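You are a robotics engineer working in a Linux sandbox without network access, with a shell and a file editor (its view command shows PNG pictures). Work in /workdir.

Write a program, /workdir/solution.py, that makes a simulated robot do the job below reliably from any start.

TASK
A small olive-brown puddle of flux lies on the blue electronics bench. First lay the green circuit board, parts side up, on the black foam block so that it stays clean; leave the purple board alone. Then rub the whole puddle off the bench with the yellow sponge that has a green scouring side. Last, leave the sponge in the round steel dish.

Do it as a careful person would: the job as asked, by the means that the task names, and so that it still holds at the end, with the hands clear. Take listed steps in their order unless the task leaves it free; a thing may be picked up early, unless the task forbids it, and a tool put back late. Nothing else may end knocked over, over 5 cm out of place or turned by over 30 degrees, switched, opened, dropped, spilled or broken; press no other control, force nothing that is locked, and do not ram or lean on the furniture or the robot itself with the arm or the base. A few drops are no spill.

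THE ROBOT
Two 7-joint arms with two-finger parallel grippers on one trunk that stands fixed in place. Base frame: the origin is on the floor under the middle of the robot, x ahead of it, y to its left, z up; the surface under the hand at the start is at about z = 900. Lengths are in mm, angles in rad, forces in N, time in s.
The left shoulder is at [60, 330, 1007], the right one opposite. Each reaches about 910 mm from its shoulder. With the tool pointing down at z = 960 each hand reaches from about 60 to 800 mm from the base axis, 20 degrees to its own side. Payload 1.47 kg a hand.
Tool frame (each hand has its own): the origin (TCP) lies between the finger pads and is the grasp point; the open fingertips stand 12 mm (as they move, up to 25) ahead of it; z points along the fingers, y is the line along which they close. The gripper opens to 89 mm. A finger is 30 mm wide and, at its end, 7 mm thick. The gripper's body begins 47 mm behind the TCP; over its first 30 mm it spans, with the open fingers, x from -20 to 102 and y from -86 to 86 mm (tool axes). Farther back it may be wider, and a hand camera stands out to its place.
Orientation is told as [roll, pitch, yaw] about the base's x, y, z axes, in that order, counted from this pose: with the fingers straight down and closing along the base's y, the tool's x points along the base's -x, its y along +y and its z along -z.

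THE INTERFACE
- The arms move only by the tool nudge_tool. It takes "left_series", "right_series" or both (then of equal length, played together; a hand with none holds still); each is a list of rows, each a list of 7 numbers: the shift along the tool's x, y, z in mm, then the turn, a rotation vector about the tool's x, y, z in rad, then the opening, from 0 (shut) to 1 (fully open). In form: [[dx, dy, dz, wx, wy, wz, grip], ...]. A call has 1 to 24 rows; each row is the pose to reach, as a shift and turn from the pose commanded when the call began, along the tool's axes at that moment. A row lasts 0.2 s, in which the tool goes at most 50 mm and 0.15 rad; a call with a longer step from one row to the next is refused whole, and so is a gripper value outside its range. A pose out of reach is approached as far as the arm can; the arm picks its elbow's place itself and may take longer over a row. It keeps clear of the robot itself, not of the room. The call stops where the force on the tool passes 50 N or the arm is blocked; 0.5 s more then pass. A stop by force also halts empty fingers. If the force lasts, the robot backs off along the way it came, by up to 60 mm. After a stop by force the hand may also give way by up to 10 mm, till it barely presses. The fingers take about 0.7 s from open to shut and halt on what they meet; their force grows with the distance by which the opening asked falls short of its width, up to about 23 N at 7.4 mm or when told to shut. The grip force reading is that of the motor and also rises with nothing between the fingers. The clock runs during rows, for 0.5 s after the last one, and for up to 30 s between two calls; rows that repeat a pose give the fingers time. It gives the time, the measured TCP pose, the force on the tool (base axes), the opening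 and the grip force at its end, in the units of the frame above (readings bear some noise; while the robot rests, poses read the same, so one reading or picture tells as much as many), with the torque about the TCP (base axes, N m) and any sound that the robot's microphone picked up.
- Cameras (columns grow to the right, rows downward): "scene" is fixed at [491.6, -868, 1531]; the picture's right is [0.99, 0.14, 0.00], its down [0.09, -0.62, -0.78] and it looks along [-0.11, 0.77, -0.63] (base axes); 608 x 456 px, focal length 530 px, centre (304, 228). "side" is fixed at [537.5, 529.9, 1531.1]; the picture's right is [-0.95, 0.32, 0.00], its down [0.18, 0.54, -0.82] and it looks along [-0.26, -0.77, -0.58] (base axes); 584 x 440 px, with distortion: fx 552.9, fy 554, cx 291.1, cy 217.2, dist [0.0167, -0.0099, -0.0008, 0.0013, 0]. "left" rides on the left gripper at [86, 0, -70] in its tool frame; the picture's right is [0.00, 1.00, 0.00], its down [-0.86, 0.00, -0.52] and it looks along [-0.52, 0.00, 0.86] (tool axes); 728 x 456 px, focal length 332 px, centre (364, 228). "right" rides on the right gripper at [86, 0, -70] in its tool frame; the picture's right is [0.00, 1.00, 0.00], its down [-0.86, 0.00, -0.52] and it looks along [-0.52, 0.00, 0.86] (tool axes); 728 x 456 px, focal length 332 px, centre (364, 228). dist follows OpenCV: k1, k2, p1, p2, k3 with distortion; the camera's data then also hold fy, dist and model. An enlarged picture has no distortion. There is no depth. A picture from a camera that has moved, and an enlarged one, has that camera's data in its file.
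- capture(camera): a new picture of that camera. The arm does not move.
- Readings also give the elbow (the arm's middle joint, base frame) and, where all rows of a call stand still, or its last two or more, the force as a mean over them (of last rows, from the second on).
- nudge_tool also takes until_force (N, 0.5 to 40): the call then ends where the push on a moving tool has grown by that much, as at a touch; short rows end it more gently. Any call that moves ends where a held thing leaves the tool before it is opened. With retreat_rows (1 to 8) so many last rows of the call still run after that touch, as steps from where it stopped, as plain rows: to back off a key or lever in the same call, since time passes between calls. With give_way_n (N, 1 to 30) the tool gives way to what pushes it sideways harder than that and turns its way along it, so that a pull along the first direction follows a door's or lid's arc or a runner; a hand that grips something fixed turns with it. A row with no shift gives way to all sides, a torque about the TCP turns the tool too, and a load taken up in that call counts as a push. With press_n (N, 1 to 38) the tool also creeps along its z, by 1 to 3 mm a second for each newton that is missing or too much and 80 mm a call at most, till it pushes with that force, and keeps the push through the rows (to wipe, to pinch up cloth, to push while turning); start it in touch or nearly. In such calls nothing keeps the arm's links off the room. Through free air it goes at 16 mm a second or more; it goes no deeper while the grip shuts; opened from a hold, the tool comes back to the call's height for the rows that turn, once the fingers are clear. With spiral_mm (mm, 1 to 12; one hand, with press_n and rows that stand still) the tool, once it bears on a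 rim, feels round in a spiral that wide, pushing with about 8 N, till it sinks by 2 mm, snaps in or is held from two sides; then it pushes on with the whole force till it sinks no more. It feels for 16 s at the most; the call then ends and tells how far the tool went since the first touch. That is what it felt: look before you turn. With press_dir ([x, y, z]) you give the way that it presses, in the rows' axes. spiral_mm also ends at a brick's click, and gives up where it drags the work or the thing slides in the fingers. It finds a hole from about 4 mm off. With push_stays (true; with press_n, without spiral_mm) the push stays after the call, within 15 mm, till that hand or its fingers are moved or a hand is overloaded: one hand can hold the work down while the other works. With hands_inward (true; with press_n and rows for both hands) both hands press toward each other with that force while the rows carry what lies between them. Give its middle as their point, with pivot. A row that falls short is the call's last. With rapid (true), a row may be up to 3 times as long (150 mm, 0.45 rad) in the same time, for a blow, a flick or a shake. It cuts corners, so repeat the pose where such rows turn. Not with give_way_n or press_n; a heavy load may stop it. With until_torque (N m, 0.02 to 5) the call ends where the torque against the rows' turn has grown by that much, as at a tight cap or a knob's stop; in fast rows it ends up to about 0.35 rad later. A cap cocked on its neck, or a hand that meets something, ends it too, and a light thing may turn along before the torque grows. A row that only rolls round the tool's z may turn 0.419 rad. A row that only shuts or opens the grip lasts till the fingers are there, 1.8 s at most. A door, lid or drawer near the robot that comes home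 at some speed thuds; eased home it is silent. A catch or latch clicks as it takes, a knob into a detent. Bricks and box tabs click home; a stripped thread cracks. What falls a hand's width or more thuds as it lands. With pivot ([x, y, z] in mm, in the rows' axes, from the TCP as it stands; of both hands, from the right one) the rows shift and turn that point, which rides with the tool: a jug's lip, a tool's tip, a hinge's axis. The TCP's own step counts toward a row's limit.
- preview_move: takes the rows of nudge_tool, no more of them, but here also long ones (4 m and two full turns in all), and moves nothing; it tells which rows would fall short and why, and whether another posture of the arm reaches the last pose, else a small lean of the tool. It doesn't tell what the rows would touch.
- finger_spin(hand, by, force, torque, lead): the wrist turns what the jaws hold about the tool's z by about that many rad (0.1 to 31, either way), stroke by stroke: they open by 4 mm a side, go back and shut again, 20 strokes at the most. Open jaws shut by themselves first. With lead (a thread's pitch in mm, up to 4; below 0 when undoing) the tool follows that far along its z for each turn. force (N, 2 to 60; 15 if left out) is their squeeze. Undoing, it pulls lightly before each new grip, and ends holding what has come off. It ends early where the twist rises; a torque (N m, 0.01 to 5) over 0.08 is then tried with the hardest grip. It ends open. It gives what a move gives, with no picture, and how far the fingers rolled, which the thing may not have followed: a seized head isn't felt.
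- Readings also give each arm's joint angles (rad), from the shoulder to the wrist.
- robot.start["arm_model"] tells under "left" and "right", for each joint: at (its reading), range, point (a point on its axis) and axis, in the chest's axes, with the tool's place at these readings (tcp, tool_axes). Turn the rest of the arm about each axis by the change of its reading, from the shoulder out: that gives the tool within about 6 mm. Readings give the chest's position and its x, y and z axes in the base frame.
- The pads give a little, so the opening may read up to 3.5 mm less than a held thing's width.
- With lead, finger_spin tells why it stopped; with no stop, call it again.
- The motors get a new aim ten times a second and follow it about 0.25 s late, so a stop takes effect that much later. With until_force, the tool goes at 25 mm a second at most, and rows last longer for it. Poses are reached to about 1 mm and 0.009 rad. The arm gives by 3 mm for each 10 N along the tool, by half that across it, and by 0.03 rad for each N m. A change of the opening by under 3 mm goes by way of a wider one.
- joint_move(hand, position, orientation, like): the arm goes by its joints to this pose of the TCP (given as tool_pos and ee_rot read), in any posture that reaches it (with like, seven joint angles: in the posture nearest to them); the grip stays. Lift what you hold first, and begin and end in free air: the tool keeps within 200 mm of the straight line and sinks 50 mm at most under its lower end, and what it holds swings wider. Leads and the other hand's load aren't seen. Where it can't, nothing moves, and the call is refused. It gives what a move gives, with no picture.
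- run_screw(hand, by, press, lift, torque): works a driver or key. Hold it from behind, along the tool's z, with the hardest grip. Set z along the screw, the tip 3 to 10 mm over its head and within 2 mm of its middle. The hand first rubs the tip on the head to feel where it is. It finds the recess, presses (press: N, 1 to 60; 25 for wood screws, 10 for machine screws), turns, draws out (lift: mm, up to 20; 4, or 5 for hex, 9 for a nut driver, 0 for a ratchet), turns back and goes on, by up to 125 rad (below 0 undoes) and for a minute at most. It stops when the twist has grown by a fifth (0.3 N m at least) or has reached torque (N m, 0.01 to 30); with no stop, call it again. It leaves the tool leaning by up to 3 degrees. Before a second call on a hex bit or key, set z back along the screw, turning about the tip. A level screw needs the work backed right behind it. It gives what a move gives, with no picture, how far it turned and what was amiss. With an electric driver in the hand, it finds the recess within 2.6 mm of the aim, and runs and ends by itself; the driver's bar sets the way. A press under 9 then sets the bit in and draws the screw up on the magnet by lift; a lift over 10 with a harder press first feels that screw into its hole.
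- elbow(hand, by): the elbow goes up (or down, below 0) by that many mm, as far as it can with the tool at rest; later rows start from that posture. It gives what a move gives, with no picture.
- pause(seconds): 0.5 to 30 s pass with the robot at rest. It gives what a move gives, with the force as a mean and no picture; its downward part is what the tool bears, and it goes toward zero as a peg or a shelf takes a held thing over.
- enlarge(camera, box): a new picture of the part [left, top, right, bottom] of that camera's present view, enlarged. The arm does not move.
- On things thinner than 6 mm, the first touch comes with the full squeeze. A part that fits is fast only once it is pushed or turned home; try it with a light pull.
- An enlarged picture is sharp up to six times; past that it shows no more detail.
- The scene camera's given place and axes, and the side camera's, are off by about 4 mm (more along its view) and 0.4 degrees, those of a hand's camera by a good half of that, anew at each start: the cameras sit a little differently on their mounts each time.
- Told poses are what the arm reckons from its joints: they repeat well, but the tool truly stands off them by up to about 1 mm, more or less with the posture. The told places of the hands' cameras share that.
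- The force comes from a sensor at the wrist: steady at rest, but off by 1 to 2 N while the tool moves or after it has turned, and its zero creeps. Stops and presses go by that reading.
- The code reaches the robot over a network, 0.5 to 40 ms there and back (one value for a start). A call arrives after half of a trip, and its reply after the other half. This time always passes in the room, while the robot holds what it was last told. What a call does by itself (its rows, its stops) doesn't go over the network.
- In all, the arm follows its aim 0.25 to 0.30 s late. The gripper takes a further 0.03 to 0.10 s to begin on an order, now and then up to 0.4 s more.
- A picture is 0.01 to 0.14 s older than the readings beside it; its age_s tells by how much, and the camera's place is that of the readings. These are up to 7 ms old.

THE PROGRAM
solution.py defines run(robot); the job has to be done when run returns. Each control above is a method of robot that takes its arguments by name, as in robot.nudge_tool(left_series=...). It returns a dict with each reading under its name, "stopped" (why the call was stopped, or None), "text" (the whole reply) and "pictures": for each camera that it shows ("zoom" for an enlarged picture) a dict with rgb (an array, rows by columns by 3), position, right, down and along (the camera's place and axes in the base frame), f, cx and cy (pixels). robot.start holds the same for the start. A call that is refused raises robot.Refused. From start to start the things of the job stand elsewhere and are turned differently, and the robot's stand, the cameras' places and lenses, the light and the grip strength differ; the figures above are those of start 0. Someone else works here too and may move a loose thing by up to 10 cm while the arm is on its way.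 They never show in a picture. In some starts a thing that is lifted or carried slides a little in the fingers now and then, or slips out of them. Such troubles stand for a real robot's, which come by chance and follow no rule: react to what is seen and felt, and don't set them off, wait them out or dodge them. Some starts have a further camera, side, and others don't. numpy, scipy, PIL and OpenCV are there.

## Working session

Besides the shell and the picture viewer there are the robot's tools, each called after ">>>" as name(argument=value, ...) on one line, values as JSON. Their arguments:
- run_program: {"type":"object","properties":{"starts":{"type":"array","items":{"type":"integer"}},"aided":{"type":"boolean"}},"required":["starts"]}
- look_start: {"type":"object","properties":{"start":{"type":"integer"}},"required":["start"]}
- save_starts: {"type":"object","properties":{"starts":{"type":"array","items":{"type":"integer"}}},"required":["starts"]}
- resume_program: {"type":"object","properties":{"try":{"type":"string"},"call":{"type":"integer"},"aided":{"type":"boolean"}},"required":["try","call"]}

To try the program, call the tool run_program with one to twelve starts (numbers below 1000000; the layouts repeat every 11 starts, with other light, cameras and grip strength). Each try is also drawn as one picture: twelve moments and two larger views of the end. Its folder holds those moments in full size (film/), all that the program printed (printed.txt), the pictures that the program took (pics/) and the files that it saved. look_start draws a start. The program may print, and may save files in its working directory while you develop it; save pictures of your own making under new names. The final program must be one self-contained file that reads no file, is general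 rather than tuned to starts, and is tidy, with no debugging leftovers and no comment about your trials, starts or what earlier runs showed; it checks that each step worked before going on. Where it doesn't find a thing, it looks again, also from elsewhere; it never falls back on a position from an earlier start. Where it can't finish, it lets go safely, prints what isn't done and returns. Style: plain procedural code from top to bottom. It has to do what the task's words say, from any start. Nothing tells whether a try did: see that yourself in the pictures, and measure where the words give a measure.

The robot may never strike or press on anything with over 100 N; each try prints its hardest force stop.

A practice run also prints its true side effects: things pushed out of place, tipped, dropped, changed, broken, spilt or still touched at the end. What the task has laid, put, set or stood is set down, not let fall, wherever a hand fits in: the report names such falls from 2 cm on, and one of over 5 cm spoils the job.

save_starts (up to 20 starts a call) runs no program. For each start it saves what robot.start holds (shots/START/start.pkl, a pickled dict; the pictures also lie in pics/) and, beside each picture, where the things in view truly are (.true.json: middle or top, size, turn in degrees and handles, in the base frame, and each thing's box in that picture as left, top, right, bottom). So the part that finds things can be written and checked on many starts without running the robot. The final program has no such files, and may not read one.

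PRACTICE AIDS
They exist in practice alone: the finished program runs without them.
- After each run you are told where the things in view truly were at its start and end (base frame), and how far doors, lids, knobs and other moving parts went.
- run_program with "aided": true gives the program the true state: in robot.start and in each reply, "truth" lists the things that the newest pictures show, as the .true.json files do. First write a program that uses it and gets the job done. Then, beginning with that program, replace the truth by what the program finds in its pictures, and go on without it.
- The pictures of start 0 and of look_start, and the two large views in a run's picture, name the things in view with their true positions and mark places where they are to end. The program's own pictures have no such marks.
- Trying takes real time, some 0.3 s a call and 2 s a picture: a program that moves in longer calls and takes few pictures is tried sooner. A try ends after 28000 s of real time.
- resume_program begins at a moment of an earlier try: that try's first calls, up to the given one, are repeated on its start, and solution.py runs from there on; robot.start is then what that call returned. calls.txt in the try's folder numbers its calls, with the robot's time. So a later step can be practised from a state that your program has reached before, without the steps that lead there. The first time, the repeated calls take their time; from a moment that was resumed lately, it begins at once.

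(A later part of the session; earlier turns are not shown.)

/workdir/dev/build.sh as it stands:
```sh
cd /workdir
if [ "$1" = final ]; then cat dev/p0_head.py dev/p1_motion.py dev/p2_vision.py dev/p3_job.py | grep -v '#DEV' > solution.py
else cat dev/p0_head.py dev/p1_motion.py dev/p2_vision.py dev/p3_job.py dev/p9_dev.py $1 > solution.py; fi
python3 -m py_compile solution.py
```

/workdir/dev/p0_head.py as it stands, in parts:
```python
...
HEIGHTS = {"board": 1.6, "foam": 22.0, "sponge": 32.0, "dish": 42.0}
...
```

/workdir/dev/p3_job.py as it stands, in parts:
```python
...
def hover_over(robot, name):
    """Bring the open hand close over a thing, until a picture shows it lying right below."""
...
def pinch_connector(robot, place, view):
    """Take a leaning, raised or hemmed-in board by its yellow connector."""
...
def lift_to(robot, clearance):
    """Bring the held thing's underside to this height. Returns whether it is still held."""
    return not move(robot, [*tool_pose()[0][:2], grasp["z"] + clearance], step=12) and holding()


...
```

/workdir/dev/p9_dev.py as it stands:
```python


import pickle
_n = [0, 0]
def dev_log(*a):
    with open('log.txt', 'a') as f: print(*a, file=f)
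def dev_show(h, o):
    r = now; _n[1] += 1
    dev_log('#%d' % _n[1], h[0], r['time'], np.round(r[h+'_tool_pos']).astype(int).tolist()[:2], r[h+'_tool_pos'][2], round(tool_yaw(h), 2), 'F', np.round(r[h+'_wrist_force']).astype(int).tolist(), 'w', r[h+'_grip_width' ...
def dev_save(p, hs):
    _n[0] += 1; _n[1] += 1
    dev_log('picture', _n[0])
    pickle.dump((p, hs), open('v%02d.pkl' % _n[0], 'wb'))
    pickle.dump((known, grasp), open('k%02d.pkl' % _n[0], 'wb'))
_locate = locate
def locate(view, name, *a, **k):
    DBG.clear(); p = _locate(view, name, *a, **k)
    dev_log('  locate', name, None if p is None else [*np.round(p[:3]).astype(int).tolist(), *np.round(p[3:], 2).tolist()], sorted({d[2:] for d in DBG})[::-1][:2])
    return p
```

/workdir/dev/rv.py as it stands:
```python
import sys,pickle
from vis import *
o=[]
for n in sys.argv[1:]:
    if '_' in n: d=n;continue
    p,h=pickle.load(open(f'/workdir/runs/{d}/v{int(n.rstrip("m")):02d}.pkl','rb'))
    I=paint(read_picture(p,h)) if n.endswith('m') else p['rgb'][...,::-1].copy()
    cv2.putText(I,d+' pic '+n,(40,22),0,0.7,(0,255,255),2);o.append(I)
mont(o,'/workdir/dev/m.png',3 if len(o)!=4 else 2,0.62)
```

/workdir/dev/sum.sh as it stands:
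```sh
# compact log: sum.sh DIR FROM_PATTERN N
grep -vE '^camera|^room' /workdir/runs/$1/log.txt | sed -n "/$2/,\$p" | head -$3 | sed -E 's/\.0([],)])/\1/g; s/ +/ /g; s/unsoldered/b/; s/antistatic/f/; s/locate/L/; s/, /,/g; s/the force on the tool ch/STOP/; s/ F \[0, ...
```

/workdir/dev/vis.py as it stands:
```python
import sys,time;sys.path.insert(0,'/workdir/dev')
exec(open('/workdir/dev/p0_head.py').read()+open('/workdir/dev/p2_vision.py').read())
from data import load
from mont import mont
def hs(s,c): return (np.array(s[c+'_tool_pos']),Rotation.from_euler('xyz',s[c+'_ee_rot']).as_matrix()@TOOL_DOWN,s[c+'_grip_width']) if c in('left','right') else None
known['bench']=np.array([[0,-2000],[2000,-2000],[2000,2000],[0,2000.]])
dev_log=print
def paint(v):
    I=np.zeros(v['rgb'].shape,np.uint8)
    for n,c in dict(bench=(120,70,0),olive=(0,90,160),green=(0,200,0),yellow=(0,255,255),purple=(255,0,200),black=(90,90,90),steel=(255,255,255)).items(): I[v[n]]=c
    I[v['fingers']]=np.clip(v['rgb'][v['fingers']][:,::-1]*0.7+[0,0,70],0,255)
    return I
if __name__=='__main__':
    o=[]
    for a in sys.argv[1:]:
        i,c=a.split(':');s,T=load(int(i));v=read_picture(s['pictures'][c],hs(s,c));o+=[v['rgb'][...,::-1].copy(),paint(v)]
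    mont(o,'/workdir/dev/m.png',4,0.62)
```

```bash
cd /workdir/dev && export OMP_NUM_THREADS=1 && python3 rv.py 016_start39 1 3 4 6 8 13; cd ..; for d in 016_start35 016_start39 009_start10 016_start36; do echo == $d; grep -n -A200 'locate sponge' runs/$d/log.txt | grep -vE 'camera|warmth|room' | tail -52 | sed -E 's/^[0-9]+[-:]//; s/\.0([],)])/\1/g; s/ +/ /g; s/locate/L/; s/, /,/g; s/the force on the tool ch/STOP/; s/ F \[0,0,0\]//; s/^(#[0-9]+) r [0-9.]+/\1/; s/ q -?[0-9.]+//; s/\[\(.*//' | grep -v picture | tr '\n' ';'; echo; done
```

```text
== 016_start35
 L board [437,45,2,1.41,0,0] ; L foam None ; L sponge [403,-413,32,0.24,0,0] ; L dish None ;#38 [330,-242] 1180.9 -0.0 w 88.3 0 ;#39 [330,-241] 1180.8 -1.83 w 88.3 0 ;#40 [330,-242] 1181.0 -3.66 w 88.3 0 ;#41 [331,-242] 1180.4 -5.49 w 88.3 0 ;#42 [403,-412] 1040.5 -6.04 w 88.3 0 ;#43 [404,-413] 986.9 -6.04 w 88.3 0 ; L sponge [403,-413,32,0.25,0,0] ;#45 [403,-413] 963.7 -6.04 w 75.6 0 ;#46 [404,-414] 930.7 -6.04 w 75.6 0 4 ; L sponge [403,-413,32,-6.04,0,0] ;#48 [404,-413] 933.2 -6.04 F [-1,0,5] w 42.4 10 ;#49 [403,-414] 964.2 -6.04 w 41.5 8 ;#50 [480,-240] 964.7 -5.68 w 41.5 8 ; L sponge [479,-241,60,-5.65,0,0] ;#52 [480,-240] 943.5 -5.68 w 41.5 8 3.5 ;#53 [481,-240] 936.9 -5.68 F [0,0,1] w 41.5 8 3 STOP;#54 [481,-240] 934.3 -5.68 F [-1,0,4] w 42.0 9 6.0 ;#55 [458,-258] 932.5 -5.68 F [3,-2,5] w 42.0 9 6.0 ;#56 [462,-217] 931.0 -5.69 F [-4,-4,7] w 42.0 10 6.0 ;#57 [505,-210] 930.7 -5.68 F [-6,0,7] w 42.0 10 6.0 ;#58 [483,-268] 932.5 -5.68 F [4,1,5] w 42.0 9 6.0 ;#59 [479,-241] 932.1 -5.69 F [0,-3,6] w 42.0 9 6.0 ;#60 [478,-240] 995.9 -5.68 w 41.5 7 ;#61 [511,-218] 995.5 -5.68 w 41.5 8 ;#63 [535,-202] 995.0 -5.68 w 41.5 8 ;#65 [560,-185] 995.0 -5.68 w 41.5 8 ;#67 [608,-185] 994.6 -5.59 w 41.5 8 ;#68 [655,-58] 994.6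 -5.36 w 41.5 7 ; L sponge [654,-60,90,-5.38,0,0] ; L dish [658,-59,42,0,0,0] ;#70 [656,-58] 956.1 -5.36 w 41.5 7 3.5 ;#71 [656,-59] 951.2 -5.36 F [0,0,2] w 41.5 8 3 STOP;#72 [656,-59] 951.3 -5.36 w 75.6 0 ;#73 [656,-59] 980.5 -5.36 w 75.6 0 ;#74 [655,-59] 1060.2 -5.36 w 75.6 0 ;#75 [658,-59] 1060.0 -5.36 w 88.8 0 ; L sponge [655,-60,48,-5.35,0,0] ; L dish [658,-60,42,0,0,0] ;#77 [399,-59] 1178.8 -5.36 w 88.8 0 ;
== 016_start39
#60 [381,-19] 1060.2 -1.7 w 88.8 0 ; L board [382,-18,20,1.46,0,0] ;foam showing 0;#62 [328,-289] 1180.8 -0.2 w 88.8 0 ; L board [391,0,2,1.43,0,0] ; L foam None ; L sponge [363,-441,32,1.67,0,0] ; L dish [621,-218,42,0,0,0] ;#64 [364,-441] 1039.7 -1.48 w 88.8 0 ;#65 [364,-441] 987.6 -1.48 w 88.8 0 ; L sponge [364,-441,32,1.67,0,0] ;#67 [364,-441] 962.8 -1.47 w 75.9 0 ;#68 [364,-441] 930.4 -1.47 w 75.6 0 4 ; L sponge [364,-441,32,-1.47,0,0] ;#70 [364,-442] 933.4 -1.47 F [-1,1,5] w 42.9 9 ;#71 [364,-441] 964.1 -1.47 w 42.0 8 ;#72 [432,-290] 962.2 -0.41 w 42.0 8 ; L sponge [431,-290,58,-0.42,0,0] ;#74 [431,-290] 943.8 -0.41 w 42.0 8 3.5 ;#75 [432,-290] 936.1 -0.41 F [0,0,2] w 42.3 9 3 STOP;#76 [432,-290] 933.6 -0.41 F [0,0,4] w 42.9 9 6.0 ;#77 [408,-266] 930.3 -0.41 F [-2,-5,7] w 42.9 9 6.0 ;#78 [437,-273] 930.5 -0.4 F [0,4,6] w 42.9 9 6.0 ;#79 [455,-268] 929.8 -0.4 F [-5,2,7] w 42.9 10 6.0 ;#80 [416,-317] 930.6 -0.41 F [4,-2,6] w 42.9 9 6.0 ;#81 [427,-291] 930.3 -0.41 F [-2,-2,6] w 42.9 9 6.0 ;#82 [428,-290] 995.4 -0.4 w 42.0 8 ;#83 [462,-305] 995.5 -0.4 w 42.0 8 ;#85 [490,-316] 995.0 -0.4 w 42.0 8 ;#87 [517,-329] 995.1 -0.4 w 42.0 8 ;#89 [620,-218] 995.8 -1.72 w 42.0 8 ; L sponge [619,-216,91,-1.7,0,0] ; L dish [624,-216,42,0,0,0] ;#91 [620,-218] 954.6 -1.72 w 42.0 7 3.5 ;#92 [620,-218] 949.5 -1.72 F [0,0,2] w 42.3 8 3 STOP;#93 [620,-218] 949.1 -1.72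 w 76.5 0 ;#94 [620,-218] 979.5 -1.72 w 76.5 0 ;#95 [620,-218] 1059.8 -1.72 w 76.5 0 ;#96 [624,-216] 1060.1 -1.72 w 88.8 0 ; L sponge [621,-218,47,-1.71,0,0] ; L dish [624,-215,42,0,0,0] ;#98 [400,-216] 1180.6 -1.72 w 88.8 0 ;
== 009_start10
#34 [331,30] 941.1 -1.69 F [0,0,2] w 60.1 19 3 STOP;#35 [330,30] 940.7 -1.69 w 72.8 0 ;#36 [330,30] 971.0 -1.69 w 72.8 0 ;#37 [331,30] 1059.7 -1.69 w 72.8 0 ;#38 [331,30] 1060.0 -1.69 w 88.8 0 ; L board [331,33,30,1.44,0,0] ;foam showing 0;#40 [330,30] 1060.0 -1.7 w 88.8 0 ;#41 [330,30] 1059.7 -2.44 w 88.8 0 ;#42 [330,30] 1059.9 -3.18 w 88.8 0 ;#43 [330,30] 1059.7 -3.92 w 88.8 0 ;#44 [446,-530] 1037.9 -5.32 w 88.8 0 ;#45 [446,-530] 986.8 -5.32 w 88.8 0 ; L sponge [443,-527,32,0.97,0,0] ;#47 [443,-526] 963.4 -5.31 w 76.0 0 ;#48 [443,-527] 930.5 -5.3 w 76.0 0 4 ;#49 [444,-527] 933.5 -5.3 F [0,0,4] w 42.4 10 ;#50 [444,-526] 962.1 -5.3 w 42.0 8 ;#51 [380,-240] 962.3 -5.49 w 42.0 8 ; L sponge [380,-241,58,-5.5,0,0] ;#53 [380,-240] 943.7 -5.49 w 42.0 8 3.5 ;#54 [381,-240] 935.7 -5.49 F [0,0,2] w 42.4 9 3 STOP;#55 [381,-240] 933.3 -5.49 F [0,-1,4] w 42.8 9 6.0 ;#56 [349,-250] 931.2 -5.49 F [4,-2,4] w 42.4 9 6.0 ;#57 [366,-228] 929.7 -5.48 F [-5,1,7] w 42.4 10 6.0 ;#58 [368,-208] 928.9 -5.49 F [-5,-5,8] w 42.8 10 6.0 ;#59 [400,-261] 930.2 -5.48 F [3,4,5] w 42.4 9 6.0 ;#60 [379,-242] 929.4 -5.49 F [1,-3,6] w 42.4 9 6.0 ;#61 [379,-241] 990.0 -5.49 w 42.0 8 ;#62 [404,-213] 989.6 -5.49 w 42.0 8 ;#64 [426,-192] 989.8 -5.49 F [0,0,-1] w 42.0 8 ;#66 [445,-170] 989.2 -5.49 w 42.0 7 ;#68 [576,-180] 990.2 -5.68 w 42.0 8 ; L sponge [576,-181,86,-5.63,0,0] ; L dish [574,-182,42,0,0,0] ;#70 [575,-180] 954.9 -5.68 w 42.0 8 3.5 ;#71 [575,-180] 948.5 -5.68 F [-1,0,2] w 42.0 9 3 STOP;#72 [576,-180] 948.6 -5.68 w 76.0 0 ;#73 [576,-180] 978.2 -5.68 w 76.0 0 ;#74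 [576,-180] 1060.0 -5.68 w 76.0 0 ;#75 [574,-182] 1060.1 -5.68 w 88.8 0 ; L sponge [575,-181,54,-5.68,0,0] ; L dish [574,-182,42,0,0,0] ;#77 [400,-182] 1179.9 -5.68 w 88.8 0 ;
== 016_start36
#28 [328,-240] 1181.4 -0.0 w 88.8 0 ; L board [383,43,2,1.44,0,0] ; L foam None ; L sponge [461,-392,32,1.69,0,0] ; L dish [607,-161,42,0,0,0] ;#30 [461,-392] 1039.5 -1.45 w 88.8 0 ;#31 [461,-392] 987.4 -1.46 w 88.8 0 ; L sponge [462,-390,32,1.7,0,0] ;#33 [462,-390] 962.9 -1.45 w 76.0 0 ;#34 [462,-390] 931.2 -1.44 w 76.0 0 4 ; L sponge [462,-390,32,-1.45,0,0] ;#36 [463,-390] 933.9 -1.44 F [0,0,5] w 42.8 9 ;#37 [462,-390] 964.9 -1.44 w 42.0 7 ;#38 [431,-240] 964.0 -0.2 w 42.0 8 ; L sponge [430,-238,59,-0.21,0,0] ;#40 [431,-240] 944.2 -0.2 w 42.0 7 3.5 ;#41 [431,-240] 937.0 -0.2 F [0,0,2] w 42.4 8 3 STOP;#42 [431,-240] 934.4 -0.2 F [0,0,4] w 42.8 9 6.0 ;#43 [404,-222] 930.7 -0.21 F [0,-5,7] w 42.8 10 6.0 ;#44 [433,-222] 931.4 -0.2 F [-1,4,5] w 42.8 9 6.0 ;#45 [450,-214] 930.3 -0.2 F [-6,0,7] w 43.2 10 6.0 ;#46 [423,-269] 931.5 -0.21 F [4,0,5] w 42.8 9 6.0 ;#47 [428,-242] 930.6 -0.2 F [-2,-3,7] w 42.8 9 6.0 ;#48 [428,-241] 996.6 -0.2 w 42.0 8 ;#49 [465,-249] 996.3 -0.2 w 42.0 8 ;#51 [495,-255] 996.3 -0.2 w 42.0 8 ;#53 [524,-261] 996.0 -0.2 w 42.0 8 ;#55 [608,-162] 996.0 -0.12 w 42.0 8 ; L sponge [607,-160,91,-0.1,0,0] ; L dish [612,-159,42,0,0,0] ;#57 [613,-161] 996.3 -0.12 w 42.0 8 ; L sponge [613,-159,91,-0.04,0,0] ; L dish [613,-159,42,0,0,0] ;#59 [613,-161] 955.5 -0.12 w 42.0 8 3.5 ;#60 [613,-161] 950.1 -0.12 F [0,0,2] w 42.4 8 3 STOP;#61 [613,-161] 950.0 -0.12 w 76.5 0 ;#62 [612,-161] 979.9 -0.12 w 76.5 0 ;#63 [613,-160] 1059.7 -0.12 w 76.5 0 ;#64 [613,-160] 1060.1 -0.12 w 88.8 0 ; L sponge [612,-161,48,-0.11,0,0] ; L dish [612,-160,42,0,0,0] ;#66 [399,-161] 1180.7 -0.12 w 88.8 0 ;
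```

View /workdir/dev/m.png

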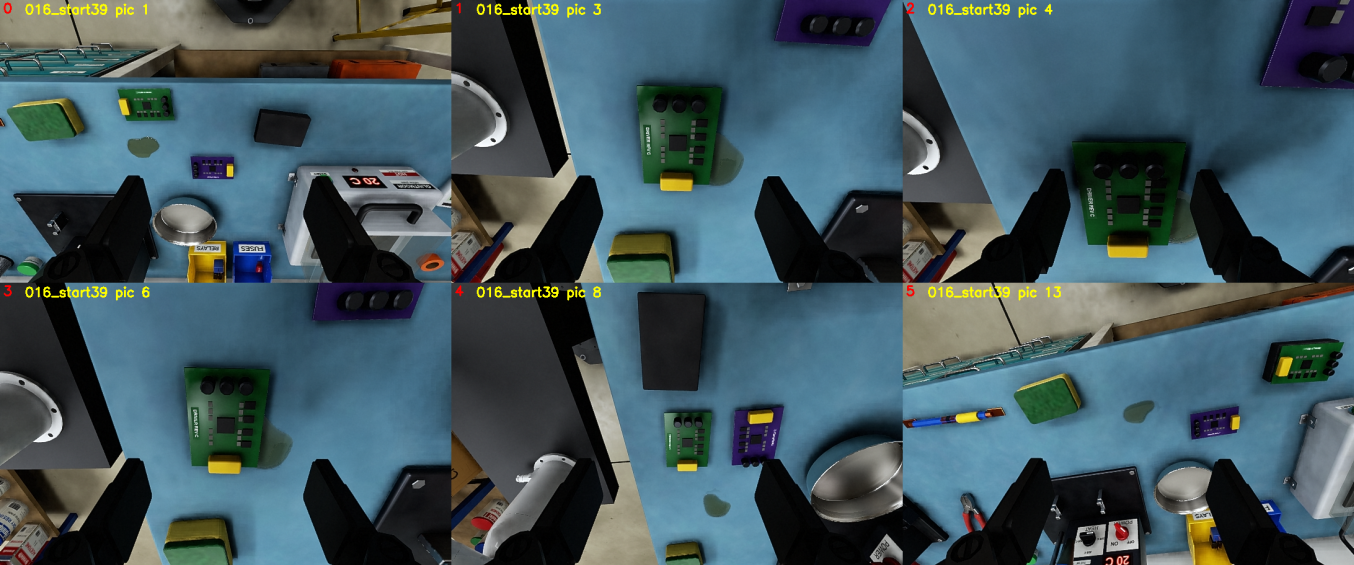

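```bash
cd /workdir && cat > dev/x2.py <<'EOF'


def pick_up_board(robot):
    place, view = hover_over(robot, "board")
    return pinch_connector(robot, place, view) and lift_to(robot, HEIGHTS["foam"] + 26)

def wipe_puddle(robot):
    raise RuntimeError("test ends")
_look = look
def look(robot):
    class R:
        def capture(self, **k):
            r = robot.capture(**k)
            for t in r.get("truth", []):
                if "circuit board" in str(t.get("name")):
                    dev_log("TRUE", {k: v for k, v in t.items() if k not in ("name", "box", "boxes", "handles")})
            return r
    return _look(R())
EOF
cat dev/x_common.py | head -30; bash dev/build.sh dev/x2.py
```

```text
def dev_init(robot):
    now.update(robot.start, left_opening=FULL_OPENING, right_opening=FULL_OPENING)
    known.update(dict.fromkeys(HEIGHTS))
    known.update(dict.fromkeys(["bench", "puddle", "purple", "equipment"], grid_points([])))
    camera.update(brightest=0, error=np.zeros(3))
    grasp.update(z=BENCH_Z + TRAVEL_HEIGHT)
    cap = robot.capture
    class R:
        def __getattr__(self, k): return getattr(robot, k)
        def capture(self, **k):
            r = cap(**k)
            for t in r.get('truth') or []:
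                if t['name'] in WATCH and not (t['name'].startswith('unsold') and len(known['purple']) and np.linalg.norm(known['purple'].mean(0) - t['centre'][:2]) < 12 and t['centre'][2] == 909):
                    dev_log('    TRUE', t['name'][:10], t['centre'], t.get('yaw', ''), t.get('tilt', ''))
            return r
    return R()
DROP = []
_carry = carry
def carry(robot, goal, yaw, keep_off):
    if DROP:
        dist, dyaw, side = DROP.pop()
        d = tool_pose()[0][:2] - goal; d /= np.linalg.norm(d)
        _carry(robot, goal + d * dist + side * np.array([-d[1], d[0]]), yaw + dyaw, keep_off)
        o = now['right_opening']; set_opening(robot, grasp['opening']); dev_log('DROPPED', dist, dyaw, side); print('dropped', dist, dyaw, side)
        nudge(robot, [np.zeros(6)] * 2); set_opening(robot, o)
    return _carry(robot, goal, yaw, keep_off)
```

>>> run_program(starts=[35,39,10], aided=true)

```text
start 35: the program ran to its end; ended at 36 s after 21 calls; force stops 0; side effects: none; picture: runs/017_start35/film.png
truly, at the start (base frame, mm): unsoldered circuit board middle [393.0, -133.0, 909.0], turned -128.0 degrees; antistatic foam block middle [430.0, 30.0, 911.0]; sponge middle [405.0, -413.0, 916.0]; parts dish top [659.0, -59.0, 914.0], turned -80.0 degrees; reflow plate start key middle [515.0, 115.0, 955.0], slid to -0.0 (shut 0.0, open 4.0); unsoldered circuit board middle [530.0, -100.0, 909.0], turned 90.0 degrees; reflow plate lid middle [619.0, 200.0, 1020.0], turned to -0.0 degrees (shut 0.0, open 95.0); steel parts dish middle [659.0, -59.0, 921.0], turned -80.0 degrees; blue battery link shrink sleeve middle [422.0, -560.0, 909.0], slid to -0.0 (shut 0.0, open 40.0); crimped battery link middle [420.0, -600.0,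 908.0], turned 87.0 degrees
truly, at the end (base frame, mm): unsoldered circuit board middle [430.0, 25.0, 930.0], turned -99.0 degrees; antistatic foam block middle [430.0, 30.0, 911.0]; sponge middle [405.0, -413.0, 916.0]; parts dish top [659.0, -59.0, 914.0], turned -80.0 degrees; reflow plate start key middle [515.0, 115.0, 955.0], slid to -0.0 (shut 0.0, open 4.0); reflow plate lid middle [619.0, 200.0, 1020.0], turned to -0.0 degrees (shut 0.0, open 95.0); unsoldered circuit board middle [530.0, -100.0, 909.0], turned 90.0 degrees; steel parts dish middle [659.0, -59.0, 921.0], turned -80.0 degrees; calculator middle [560.0, 470.0, 910.0], turned -100.0 degrees
truly, parts that move: reflow plate start key slides from 0 (shut) to 4 (open) mm: -0 at the start, -0 to -0 on the way, -0 at the end; reflow plate lid turns from 0 (shut) to 95 (open) degrees: -0 at the start, -0 to -0 on the way, -0 at the end; blue battery link shrink sleeve slides from 0 (shut) to 40 (open) mm: -0 at the start, -0 to -0 on the way, -0 at the end; hot air stand power switch turns from 0 (shut) to 90 (open) degrees: 0 at the start, 0 to 0 on the way, 0 at the end; hot air stand heat dial turns from 0 (shut) to 180 (open) degrees: 0 at the start, 0 to 0 on the way, 0 at the end
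Done: lay the green board on the foam
Stopped: test ends. Not done: rub off the puddle; leave the sponge in the dish.

start 39: the program ran to its end; ended at 42 s after 25 calls; force stops 0; side effects: none; picture: runs/017_start39/film.png
truly, at the start (base frame, mm): unsoldered circuit board middle [339.0, -263.0, 909.0], turned -89.0 degrees; antistatic foam block middle [380.0, -20.0, 911.0]; sponge middle [364.0, -443.0, 916.0]; parts dish top [624.0, -217.0, 914.0], turned -113.0 degrees; reflow plate start key middle [465.0, 65.0, 955.0], slid to -0.0 (shut 0.0, open 4.0); unsoldered circuit board middle [480.0, -150.0, 909.0], turned 90.0 degrees; reflow plate lid middle [569.0, 150.0, 1020.0], turned to -0.0 degrees (shut 0.0, open 95.0); blue battery link shrink sleeve middle [372.0, -610.0, 909.0], slid to -0.0 (shut 0.0, open 40.0); crimped battery link middle [370.0, -650.0, 908.0], turned 87.0 degrees; steel parts dish middle [624.0, -217.0, 921.0], turned -113.0 degrees; hot air stand heat dial middle [693.0, -460.0, 975.0], turned to 0.0 degrees (shut 0.0, open 180.0); hot air stand power switch middle [693.0, -380.0, 970.0], turned to 0.0 degrees (shut 0.0, open 90.0)
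truly, at the end (base frame, mm): unsoldered circuit board middle [380.0, -20.0, 931.0], turned -97.0 degrees; antistatic foam block middle [380.0, -20.0, 911.0]; sponge middle [364.0, -443.0, 916.0]; parts dish top [624.0, -217.0, 914.0], turned -113.0 degrees; reflow plate start key middle [465.0, 65.0, 955.0], slid to -0.0 (shut 0.0, open 4.0); reflow plate lid middle [569.0, 150.0, 1020.0], turned to -0.0 degrees (shut 0.0, open 95.0); unsoldered circuit board middle [480.0, -150.0, 909.0], turned 90.0 degrees; calculator middle [510.0, 420.0, 910.0], turned -100.0 degrees; steel parts dish middle [624.0, -217.0, 921.0], turned -113.0 degrees
truly, parts that move: reflow plate start key slides from 0 (shut) to 4 (open) mm: -0 at the start, -0 to -0 on the way, -0 at the end; reflow plate lid turns from 0 (shut) to 95 (open) degrees: -0 at the start, -0 to -0 on the way, -0 at the end; blue battery link shrink sleeve slides from 0 (shut) to 40 (open) mm: -0 at the start, -0 to -0 on the way, -0 at the end; hot air stand heat dial turns from 0 (shut) to 180 (open) degrees: 0 at the start, 0 to 0 on the way, 0 at the end; hot air stand power switch turns from 0 (shut) to 90 (open) degrees: 0 at the start, 0 to 0 on the way, 0 at the end
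Done: lay the green board on the foam
Stopped: test ends. Not done: rub off the puddle; leave the sponge in the dish.

start 10: the program ran to its end; ended at 41 s after 25 calls; force stops 0; side effects: none; picture: runs/017_start10/film.png
truly, at the start (base frame, mm): unsoldered circuit board middle [295.0, -64.0, 909.0], turned 175.0 degrees; antistatic foam block middle [330.0, 30.0, 911.0]; sponge middle [444.0, -524.0, 916.0]; parts dish top [576.0, -179.0, 914.0], turned -26.0 degrees; reflow plate start key middle [415.0, 115.0, 955.0], slid to -0.0 (shut 0.0, open 4.0); reflow plate lid middle [519.0, 200.0, 1020.0], turned to -0.0 degrees (shut 0.0, open 95.0); unsoldered circuit board middle [430.0, -100.0, 909.0], turned 90.0 degrees; blue battery link shrink sleeve middle [322.0, -560.0, 909.0], slid to -0.0 (shut 0.0, open 40.0); crimped battery link middle [320.0, -600.0, 908.0], turned 87.0 degrees; steel parts dish middle [576.0, -179.0, 921.0], turned -26.0 degrees; hot air stand heat dial middle [643.0, -410.0, 975.0], turned to 0.0 degrees (shut 0.0, open 180.0); hot air stand power switch middle [643.0, -330.0, 970.0], turned to 0.0 degrees (shut 0.0, open 90.0); strip fuse middle [745.0, 32.0, 908.0], turned 179.0 degrees
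truly, at the end (base frame, mm): unsoldered circuit board middle [330.0, 30.0, 931.0], turned 83.0 degrees; antistatic foam block middle [330.0, 29.0, 911.0]; sponge middle [444.0, -524.0, 916.0]; parts dish top [576.0, -179.0, 914.0], turned -26.0 degrees; reflow plate start key middle [415.0, 115.0, 955.0], slid to -0.0 (shut 0.0, open 4.0); reflow plate lid middle [519.0, 200.0, 1020.0], turned to -0.0 degrees (shut 0.0, open 95.0); unsoldered circuit board middle [430.0, -100.0, 909.0], turned 90.0 degrees; calculator middle [460.0, 470.0, 910.0], turned -100.0 degrees; steel parts dish middle [576.0, -179.0, 921.0], turned -26.0 degrees
truly, parts that move: reflow plate start key slides from 0 (shut) to 4 (open) mm: -0 at the start, -0 to -0 on the way, -0 at the end; reflow plate lid turns from 0 (shut) to 95 (open) degrees: -0 at the start, -0 to -0 on the way, -0 at the end; blue battery link shrink sleeve slides from 0 (shut) to 40 (open) mm: -0 at the start, -0 to -0 on the way, -0 at the end; hot air stand heat dial turns from 0 (shut) to 180 (open) degrees: 0 at the start, 0 to 0 on the way, 0 at the end; hot air stand power switch turns from 0 (shut) to 90 (open) degrees: 0 at the start, 0 to 0 on the way, 0 at the end
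Done: lay the green board on the foam
Stopped: test ends. Not done: rub off the puddle; leave the sponge in the dish.
```

```bash
cd /workdir && for d in 35 39 10; do echo "== $d"; bash dev/sum.sh 017_start$d 'picture 1' 60 | sed -E "s/TRUE \{'centre': \[(530|480|430),-1[05]0[^}]*\};?//g; s/'size': \[[^]]*\],?//g; s/'//g" | tail -n +3; done
```

```text
== 35
picture 2;  L board [392,-133,2,0.9,0,0] [(0.98,1.01)]; #8 [370,-162] 960.6 -2.25 w 46.0 0 q -0.3 ; #9 [369,-162] 928.6 -2.24 F [0,0,1] w 46.0 0 q -0.3 4 ; #10 [369,-161] 930.6 -2.24 F [-1,0,4] w 28.1 27 q -0.3 ; #11 [369,-162] 974.3 -2.24 w 28.1 28 q -0.3 ; #12 [425,-8] 974.3 -1.71 w 28.1 28 q -0.7 ; TRUE {centre: [430,28,953],yaw: -98,tilt: 0,foot_top_z: [943,962]}; 
picture 3;  L board [430,29,47,-1.69,0,0] [(0.93,0.9)];  L foam None [(0.68,0.02)]; #14 [425,-9] 957.8 -1.71 w 28.1 28 q -0.7 3.5 ; #15 [425,-9] 949.1 -1.71 F [0,0,1] w 28.1 28 q -0.7 3 STOP; #16 [424,-9] 948.5 -1.71 w 46.0 0 q -0.7 ; #17 [424,-9] 978.8 -1.71 F [0,0,-1] w 46.0 0 q -0.7 ; #18 [424,-8] 1059.3 -1.71 w 46.0 0 q -0.7 ; #19 [430,28] 1060.6 -1.71 w 88.8 0 q -0.7 ; TRUE {centre: [430,25,930],yaw: -99,tilt: 1,foot_top_z: [920,940]}; 
picture 4;  L board [429,25,21,1.41,0,0] [(0.98,1.02),(0.98,1.01)]; foam showing 93; #21 [399,28] 1178.7 -1.71 F [0,0,-1] w 88.8 0 q -0.6 
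== 39
picture 2;  L board [339,-263,2,1.58,0,0] [(0.98,1.01)]; #12 [339,-300] 960.3 -1.57 w 45.9 0 q -1.4 ; #13 [340,-300] 928.7 -1.56 F [0,0,1] w 46.5 0 q -1.4 4 ; #14 [340,-300] 930.3 -1.56 F [-1,0,4] w 27.9 26 q -1.4 ; #15 [339,-300] 975.2 -1.56 w 27.9 26 q -1.4 ; #16 [375,-56] 975.5 -1.69 w 27.9 27 q -0.8 ; TRUE {centre: [379,-19,954],yaw: -96,tilt: 0,foot_top_z: [945,964]}; 
picture 3;  L board [379,-18,48,-1.66,0,0] [(0.95,0.9)];  L foam None [(0,0)]; #18 [376,-56] 957.0 -1.69 w 27.9 26 q -0.8 3.5 ; #19 [376,-56] 950.1 -1.69 F [0,-1,1] w 27.9 27 q -0.8 3 STOP; #20 [375,-56] 949.2 -1.69 w 45.9 0 q -0.8 ; #21 [376,-56] 979.5 -1.69 w 45.9 0 q -0.8 ; #22 [376,-57] 1060.0 -1.69 w 45.9 0 q -0.8 ; #23 [380,-19] 1060.1 -1.69 w 88.8 0 q -0.7 ; TRUE {centre: [380,-20,931],yaw: -97,tilt: 0,foot_top_z: [921,940]}; 
picture 4;  L board [381,-20,18,1.48,0,0] [(0.93,0.99),(0.92,0.99)]; foam showing 0; #25 [380,-20] 1179.2 -1.69 w 88.8 0 q -0.7 
== 10
picture 2;  L board [296,-64,2,3.05,0,0] [(0.98,1.01),(0.97,1.02)]; #12 [259,-61] 959.9 -0.1 w 46.1 0 q -2.1 ; #13 [259,-61] 929.0 -0.1 F [0,0,1] w 46.3 0 q -2.1 4 ; #14 [260,-61] 930.7 -0.1 F [-1,-2,5] w 28.0 22 q -2.1 ; #15 [259,-60] 974.4 -0.1 w 28.0 22 q -2.1 ; #16 [335,65] 974.9 -1.7 w 28.0 22 q -0.5 ; TRUE {centre: [330,30,950],yaw: 82,tilt: 4,foot_top_z: [939,962]}; 
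picture 3;  L board None [(0.97,0.43),(0.93,0.61)];  L foam [331,31,22,1.43,0,0] [(0.91,0.35),(0.9,0.36)]; #18 [335,65] 957.5 -1.7 w 28.0 22 q -0.5 3.5 ; #19 [335,65] 953.0 -1.71 F [0,0,2] w 28.0 22 q -0.5 3 STOP; #20 [335,65] 952.7 -1.71 w 46.1 0 q -0.5 ; #21 [335,65] 982.7 -1.71 w 46.1 0 q -0.5 ; #22 [334,65] 1059.8 -1.71 w 46.1 0 q -0.5 ; #23 [332,31] 1060.4 -1.7 w 88.8 0 q -0.5 ; TRUE {centre: [330,30,931],yaw: 83,tilt: 0,foot_top_z: [922,940]}; 
picture 4;  L board [331,31,23,1.43,0,0] [(0.97,1.02)]; foam showing 0; #25 [332,31] 1179.2 -1.7 w 88.8 0 q -0.5 
```

```bash
cd /workdir && for d in 007_start1 010_start1 009_start8 010_start8 009_start10 010_start14; do echo "== $d"; cat runs/$d/printed.txt | cut -c1-100 | head -8; grep -c "held thing" runs/$d/log.txt; done
```

```text
== 007_start1
DEV l 1.8 [299.1, 85.2, 1200.1] 0.0 F [0.2, -0.2, 0.0] w 88.7 0.0 q7 -2.342 
DEV l 4.4 [261.0, 420.1, 1200.9] 0.9 F [-0.3, -1.0, -0.9] w 88.7 0.0 q7 -2.166 
DEV r 5.8 [329.2, -414.1, 1180.3] -6.28 F [-0.2, -0.1, 0.0] w 88.7 0.1 q7 2.466 
DEV r 7.7 [330.2, -414.5, 1180.1] -4.19 F [1.2, -1.1, -0.9] w 88.7 0.0 q7 0.651 
DEV r 9.6 [330.1, -414.6, 1180.0] -2.09 F [1.7, -1.1, -0.9] w 88.7 0.1 q7 -1.197 
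DEV r 11.3 [330.9, -414.2, 1180.1] 0.0 F [-0.1, 0.2, 0.1] w 88.7 0.0 q7 -2.951 
DEV r 13.7 [289.1, -119.7, 1178.7] 0.0 F [-0.2, 0.1, -0.1] w 88.7 0.0 q7 -2.346 
DEV picture 1
== 010_start1
Done: lay the green board on the foam
Done: rub off the puddle
Done: leave the sponge in the dish
0
== 009_start8
Done: lay the green board on the foam
The sponge isn't well in the hand; taking it again.
The sponge isn't well in the hand; taking it again.
The sponge isn't well in the hand; taking it again.
The sponge isn't well in the hand; taking it again.
The sponge isn't well in the hand; taking it again.
Done: rub off the puddle
Done: leave the sponge in the dish
0
== 010_start8
Done: lay the green board on the foam
Done: rub off the puddle
Done: leave the sponge in the dish
0
== 009_start10
The board didn't get to the foam; looking for it again.
Done: lay the green board on the foam
Done: rub off the puddle
Done: leave the sponge in the dish
0
== 010_start14
The board didn't get to the foam; looking for it again.
The board didn't get to the foam; looking for it again.
Done: lay the green board on the foam
Done: rub off the puddle
Done: leave the sponge in the dish
0grep: runs/007_start1/log.txt: No such file or directory
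```

>>> run_program(starts=[35,39,10])

```text
start 35: the program ran to its end; ended at 37 s after 21 calls; force stops 0; side effects: none; picture: runs/018_start35/film.png
truly, at the start (base frame, mm): unsoldered circuit board middle [393.0, -133.0, 909.0], turned -128.0 degrees; antistatic foam block middle [430.0, 30.0, 911.0]; sponge middle [405.0, -413.0, 916.0]; parts dish top [659.0, -59.0, 914.0], turned -80.0 degrees; reflow plate start key middle [515.0, 115.0, 955.0], slid to -0.0 (shut 0.0, open 4.0); unsoldered circuit board middle [530.0, -100.0, 909.0], turned 90.0 degrees; reflow plate lid middle [619.0, 200.0, 1020.0], turned to -0.0 degrees (shut 0.0, open 95.0); steel parts dish middle [659.0, -59.0, 921.0], turned -80.0 degrees; blue battery link shrink sleeve middle [422.0, -560.0, 909.0], slid to -0.0 (shut 0.0, open 40.0); crimped battery link middle [420.0, -600.0, 908.0], turned 87.0 degrees
truly, at the end (base frame, mm): unsoldered circuit board middle [429.0, 24.0, 929.0], turned -98.0 degrees; antistatic foam block middle [430.0, 31.0, 911.0]; sponge middle [405.0, -413.0, 916.0]; parts dish top [659.0, -59.0, 914.0], turned -80.0 degrees; reflow plate start key middle [515.0, 115.0, 955.0], slid to -0.0 (shut 0.0, open 4.0); reflow plate lid middle [619.0, 200.0, 1020.0], turned to -0.0 degrees (shut 0.0, open 95.0); unsoldered circuit board middle [530.0, -100.0, 909.0], turned 90.0 degrees; steel parts dish middle [659.0, -59.0, 921.0], turned -80.0 degrees; calculator middle [560.0, 470.0, 910.0], turned -100.0 degrees
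truly, parts that move: reflow plate start key slides from 0 (shut) to 4 (open) mm: -0 at the start, -0 to -0 on the way, -0 at the end; reflow plate lid turns from 0 (shut) to 95 (open) degrees: -0 at the start, -0 to -0 on the way, -0 at the end; blue battery link shrink sleeve slides from 0 (shut) to 40 (open) mm: -0 at the start, -0 to -0 on the way, -0 at the end; hot air stand power switch turns from 0 (shut) to 90 (open) degrees: 0 at the start, 0 to 0 on the way, 0 at the end; hot air stand heat dial turns from 0 (shut) to 180 (open) degrees: 0 at the start, 0 to 0 on the way, 0 at the end
Done: lay the green board on the foam
Stopped: test ends. Not done: rub off the puddle; leave the sponge in the dish.

start 39: the program ran to its end; ended at 42 s after 25 calls; force stops 0; side effects: none; picture: runs/018_start39/film.png
truly, at the start (base frame, mm): unsoldered circuit board middle [339.0, -263.0, 909.0], turned -89.0 degrees; antistatic foam block middle [380.0, -20.0, 911.0]; sponge middle [364.0, -443.0, 916.0]; parts dish top [624.0, -217.0, 914.0], turned -113.0 degrees; reflow plate start key middle [465.0, 65.0, 955.0], slid to -0.0 (shut 0.0, open 4.0); unsoldered circuit board middle [480.0, -150.0, 909.0], turned 90.0 degrees; reflow plate lid middle [569.0, 150.0, 1020.0], turned to -0.0 degrees (shut 0.0, open 95.0); blue battery link shrink sleeve middle [372.0, -610.0, 909.0], slid to -0.0 (shut 0.0, open 40.0); crimped battery link middle [370.0, -650.0, 908.0], turned 87.0 degrees; steel parts dish middle [624.0, -217.0, 921.0], turned -113.0 degrees; hot air stand heat dial middle [693.0, -460.0, 975.0], turned to 0.0 degrees (shut 0.0, open 180.0); hot air stand power switch middle [693.0, -380.0, 970.0], turned to 0.0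 degrees (shut 0.0, open 90.0)
truly, at the end (base frame, mm): unsoldered circuit board middle [380.0, -22.0, 931.0], turned -97.0 degrees; antistatic foam block middle [380.0, -20.0, 911.0]; sponge middle [364.0, -443.0, 916.0]; parts dish top [624.0, -217.0, 914.0], turned -113.0 degrees; reflow plate start key middle [465.0, 65.0, 955.0], slid to -0.0 (shut 0.0, open 4.0); reflow plate lid middle [569.0, 150.0, 1020.0], turned to -0.0 degrees (shut 0.0, open 95.0); unsoldered circuit board middle [480.0, -150.0, 909.0], turned 90.0 degrees; calculator middle [510.0, 420.0, 910.0], turned -100.0 degrees; steel parts dish middle [624.0, -217.0, 921.0], turned -113.0 degrees
truly, parts that move: reflow plate start key slides from 0 (shut) to 4 (open) mm: -0 at the start, -0 to -0 on the way, -0 at the end; reflow plate lid turns from 0 (shut) to 95 (open) degrees: -0 at the start, -0 to -0 on the way, -0 at the end; blue battery link shrink sleeve slides from 0 (shut) to 40 (open) mm: -0 at the start, -0 to -0 on the way, -0 at the end; hot air stand heat dial turns from 0 (shut) to 180 (open) degrees: 0 at the start, 0 to 0 on the way, 0 at the end; hot air stand power switch turns from 0 (shut) to 90 (open) degrees: 0 at the start, 0 to 0 on the way, 0 at the end
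Done: lay the green board on the foam
Stopped: test ends. Not done: rub off the puddle; leave the sponge in the dish.

start 10: the program ran to its end; ended at 83 s after 54 calls; force stops 0; side effects: none; picture: runs/018_start10/film.png
truly, at the start (base frame, mm): unsoldered circuit board middle [295.0, -64.0, 909.0], turned 175.0 degrees; antistatic foam block middle [330.0, 30.0, 911.0]; sponge middle [444.0, -524.0, 916.0]; parts dish top [576.0, -179.0, 914.0], turned -26.0 degrees; reflow plate start key middle [415.0, 115.0, 955.0], slid to -0.0 (shut 0.0, open 4.0); reflow plate lid middle [519.0, 200.0, 1020.0], turned to -0.0 degrees (shut 0.0, open 95.0); unsoldered circuit board middle [430.0, -100.0, 909.0], turned 90.0 degrees; blue battery link shrink sleeve middle [322.0, -560.0, 909.0], slid to -0.0 (shut 0.0, open 40.0); crimped battery link middle [320.0, -600.0, 908.0], turned 87.0 degrees; steel parts dish middle [576.0, -179.0, 921.0], turned -26.0 degrees; hot air stand heat dial middle [643.0, -410.0, 975.0], turned to 0.0 degrees (shut 0.0, open 180.0); hot air stand power switch middle [643.0, -330.0, 970.0], turned to 0.0 degrees (shut 0.0, open 90.0); strip fuse middle [745.0, 32.0, 908.0], turned 179.0 degrees
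truly, at the end (base frame, mm): unsoldered circuit board middle [331.0, 35.0, 929.0], turned 89.0 degrees; antistatic foam block middle [332.0, 29.0, 911.0]; sponge middle [444.0, -524.0, 916.0]; parts dish top [576.0, -179.0, 914.0], turned -26.0 degrees; reflow plate start key middle [415.0, 115.0, 955.0], slid to -0.0 (shut 0.0, open 4.0); reflow plate lid middle [519.0, 200.0, 1020.0], turned to -0.0 degrees (shut 0.0, open 95.0); unsoldered circuit board middle [430.0, -100.0, 909.0], turned 90.0 degrees; calculator middle [460.0, 470.0, 910.0], turned -100.0 degrees; steel parts dish middle [576.0, -179.0, 921.0], turned -26.0 degrees
truly, parts that move: reflow plate start key slides from 0 (shut) to 4 (open) mm: -0 at the start, -0 to -0 on the way, -0 at the end; reflow plate lid turns from 0 (shut) to 95 (open) degrees: -0 at the start, -0 to -0 on the way, -0 at the end; blue battery link shrink sleeve slides from 0 (shut) to 40 (open) mm: -0 at the start, -0 to -0 on the way, -0 at the end; hot air stand heat dial turns from 0 (shut) to 180 (open) degrees: 0 at the start, 0 to 0 on the way, 0 at the end; hot air stand power switch turns from 0 (shut) to 90 (open) degrees: 0 at the start, 0 to 0 on the way, 0 at the end
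The board hasn't been laid on the foam yet; taking it again.
The board hasn't been laid on the foam yet; taking it again.
Done: lay the green board on the foam
Stopped: test ends. Not done: rub off the puddle; leave the sponge in the dish.
```

```bash
cd /workdir && for d in 35 39 10; do echo "== $d"; bash dev/sum.sh 018_start$d 'picture 2' 80 | sed -E "s/ q -?[0-9.]+//g" | tail -n +2; done; grep -n -B3 -A3 "held thing" runs/007_start1/printed.txt | cut -c1-140 | head -12
```

```text
== 35
picture 2;  L board [392,-133,2,0.9,0,0] [(0.98,1.01)]; #8 [369,-161] 960.5 -2.25 w 46.0 0 ; #9 [369,-162] 928.6 -2.24 F [-1,0,1] w 46.0 0 4 ; #10 [370,-162] 930.7 -2.24 F [0,0,3] w 28.1 28 ; #11 [369,-162] 974.7 -2.24 w 28.1 28 ; #12 [425,-8] 973.9 -1.7 w 28.1 28 
picture 3;  L board [431,30,47,-1.68,0,0] [(0.94,0.9),(0.49,0.96)];  L foam None [(0.38,0.01)]; #14 [425,-9] 957.3 -1.7 w 28.1 28 3.5 ; #15 [425,-8] 948.8 -1.7 F [0,-1,2] w 28.1 28 3 STOP; #16 [425,-8] 948.8 -1.7 w 46.0 0 ; #17 [426,-8] 978.5 -1.7 w 46.0 0 ; #18 [425,-8] 1059.9 -1.7 w 46.0 0 ; #19 [429,29] 1060.4 -1.7 w 88.8 0 
picture 4;  L board [428,24,21,1.43,0,0] [(0.98,1.01),(0.97,1.02)]; foam showing 195; #21 [401,28] 1179.1 -1.7 w 88.8 0 
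== 39
picture 2;  L board [339,-262,2,1.6,0,0] [(0.98,1.01),(0.97,1.02)]; #12 [340,-300] 960.1 -1.54 w 45.9 0 ; #13 [341,-300] 928.8 -1.55 w 45.9 0 4 ; #14 [341,-299] 930.3 -1.55 F [-1,0,3] w 27.9 27 ; #15 [341,-300] 975.2 -1.55 w 27.9 28 ; #16 [375,-56] 974.8 -1.7 F [-1,-1,0] w 27.9 28 
picture 3;  L board [380,-18,48,-1.67,0,0] [(0.95,0.9)];  L foam None [(0,0)]; #18 [375,-56] 957.4 -1.7 w 27.9 28 3.5 ; #19 [375,-56] 949.3 -1.7 F [0,-1,2] w 27.9 28 3 STOP; #20 [375,-56] 948.8 -1.7 w 45.9 0 ; #21 [375,-56] 979.1 -1.7 w 45.9 0 ; #22 [375,-56] 1059.6 -1.7 w 45.9 0 ; #23 [381,-19] 1060.2 -1.7 w 88.5 0 
picture 4;  L board [381,-22,17,1.47,0,0] [(0.93,1),(0.93,0.99)]; foam showing 0; #25 [381,-20] 1179.7 -1.7 w 88.5 0 
== 10
picture 2;  L board [296,-64,2,3.05,0,0] [(0.97,1.02),(0.96,1.01)]; #12 [259,-61] 960.0 -0.1 w 46.1 0 ; #13 [259,-61] 929.1 -0.1 F [0,0,1] w 46.3 0 4 STOP; #14 [259,-61] 930.5 -0.1 F [0,-1,3] w 28.0 22 ; #15 [260,-60] 975.8 -0.1 w 16.4 0 the held thing left the ; #16 [260,-60] 975.8 -0.1 w 46.3 0 ; #17 [259,-61] 1005.4 -0.1 w 46.3 0 ; #18 [259,-60] 1059.9 -0.1 w 46.3 0 ; #19 [296,-64] 1060.2 -0.1 w 88.3 0 
picture 3;  L board [293,-65,2,-0.09,0,0] [(0.95,1.03)];  L foam [329,28,22,1.45,0,0] [(0.9,1.02),(0.89,1.02)]; #21 [293,-64] 974.9 -0.1 w 88.3 0 
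picture 4;  L board [293,-64,2,-0.08,0,0] [(0.97,1.02),(0.97,1.01)]; #23 [256,-62] 960.1 -0.08 w 45.6 0 ; #24 [256,-62] 928.7 -0.08 F [0,0,1] w 46.1 0 4 STOP; #25 [256,-61] 930.6 -0.08 F [1,-1,4] w 28.0 22 ; #26 [256,-61] 975.7 -0.08 w 28.0 22 ; #27 [334,64] 974.8 -1.69 w 28.0 22 
picture 5;  L board [331,-11,33,1.3,0.17,0.05] [(0.97,0.68),(0.97,0.58)];  L foam [332,31,22,1.47,0,0] [(0.92,0.38),(0.92,0.37)]; #29 [323,107] 975.4 -1.54 w 28.0 22 
picture 6;  L board None [(0.97,0.59),(0.95,0.45)];  L foam None [(0.43,0.07)]; #31 [323,106] 957.2 -1.55 w 28.0 22 3.5 ; #32 [324,106] 948.2 -1.55 F [0,0,1] w 28.0 22 3 STOP; #33 [324,106] 948.2 -1.55 w 46.1 0 ; #34 [323,106] 978.7 -1.55 w 46.1 0 ; #35 [323,106] 1059.6 -1.55 w 46.1 0 ; #36 [332,31] 1060.6 -1.54 w 88.8 0 
picture 7;  L board [324,71,23,1.6,-0.25,-0.09] [(0.98,1.01),(0.97,1.01)]; foam showing 1578;  L foam [330,34,22,1.53,0,0] [(0.95,0.31),(0.91,0.34)]; #38 [324,71] 1039.3 -1.54 w 88.8 0 ; #39 [324,70] 991.7 -1.54 w 88.8 0 
picture 8;  L board [324,71,20,1.63,-0.24,-0.11] [(0.97,1.02),(0.97,1.01)]; #41 [316,121] 962.4 -1.51 w 46.3 0 ; #42 [319,113] 933.2 -1.51 F [0,0,1] w 46.3 0 4 ; #43 [320,114] 934.1 -1.51 F [0,0,3] w 28.4 22 ; #44 [320,114] 975.6 -1.52 F [0,0,-1] w 28.0 22 ; #45 [332,70] 975.6 -1.61 w 28.0 22 
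picture 9;  L board None [(0.96,0.54),(0.96,0.43)];  L foam [334,31,22,1.55,0,0] [(0.88,0.34),(0.83,0.32)]; #47 [332,70] 957.7 -1.61 w 28.0 22 3.5 ; #48 [333,71] 949.8 -1.61 F [0,1,1] w 28.0 22 3 STOP; #49 [332,70] 949.7 -1.61 w 46.1 0 ; #50 [332,71] 980.0 -1.61 w 46.1 0 ; #51 [332,70] 1059.2 -1.61 w 46.1 0 ; #52 [334,30] 1059.6 -1.61 w 88.3 0 
picture 10;  L board [331,35,24,1.55,0,0] [(0.98,1.01),(0.97,1.02)]; foam showing 0; #54 [333,31] 1180.4 -1.61 w 88.3 0 
21-DEV r 25.1 [314.4, -106.7, 918.7] 0.56 F [0.0, -0.1, -0.1] w 72.8 0.1 q7 -2.885 
22-DEV r 26.4 [315.2, -107.1, 921.2] 0.56 F [0.7, -2.2, 4.5] w 59.8 25.1 q7 -2.883 
23-DEV r 28.2 [314.6, -106.7, 959.6] 0.56 F [0.0, 0.1, -0.4] w 59.8 24.8 q7 -2.882 
24:DEV r 31.2 [324.0, -33.4, 959.3] -0.65 F [1.2, 0.3, -0.6] w 50.0 0.0 q7 -1.649 stopped in row 13 (right hand): the held thing left the to
25-DEV r 32.6 [323.8, -33.5, 959.6] -0.65 F [1.1, -0.4, -1.0] w 74.1 0.0 q7 -1.649 
26-DEV r 34.6 [323.4, -33.8, 1040.1] -0.64 F [1.0, -0.5, -0.9] w 74.1 0.0 q7 -1.651 
27-DEV r 36.0 [324.6, -33.2, 1070.1] -0.65 F [0.8, -0.4, -1.0] w 74.1 0.0 q7 -1.653 
```

```bash
cd /workdir && echo sponge held; grep -h "locate sponge \[[-0-9]*, [-0-9]*, \(5[6-9]\|6[0-9]\|8[5-9]\|9[0-9]\)," runs/01[456]*/log.txt | sed 's/.*\] \[(//; s/).*//' | sort | uniq -c | sort -k3 | awk '{printf "%s:%s%s  ", $1,$2,$3}'; echo; echo board held;  grep -h "locate board \[[-0-9]*, [-0-9]*, \(3[3-9]\|4[0-9]\|5[0-9]\)," runs/01[45678]*/log.txt | sed 's/.*\] \[(//; s/).*//' | sort | uniq -c | sort -k3 | awk '{printf "%s:%s%s  ", $1,$2,$3}'; cd dev; OMP_NUM_THREADS=1 python3 rv.py 018_start10 5 7 9
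```

```text
sponge held
1:0.86,0.83  1:0.88,0.83  1:0.9,0.83  1:0.91,0.83  3:0.92,0.83  1:0.86,0.84  1:0.91,0.84  1:0.93,0.84  1:0.96,0.84  2:0.84,0.84  2:0.92,0.84  3:0.89,0.84  4:0.88,0.84  4:0.9,0.84  5:0.87,0.84  1:0.91,0.85  1:0.93,0.85  2:0.87,0.85  7:0.88,0.85  7:0.89,0.85  10:0.9,0.85  1:0.89,0.86  2:0.9,0.86  
board held
1:0.97,0.68  1:0.95,0.89  1:0.93,0.9  1:0.94,0.9  2:0.95,0.9  1:0.96,0.98  1:0.99,0.98  2:0.97,0.98  9:0.98,0.98  4:0.98,0.99  8:0.99,0.99  1:0.99,1.0  
```

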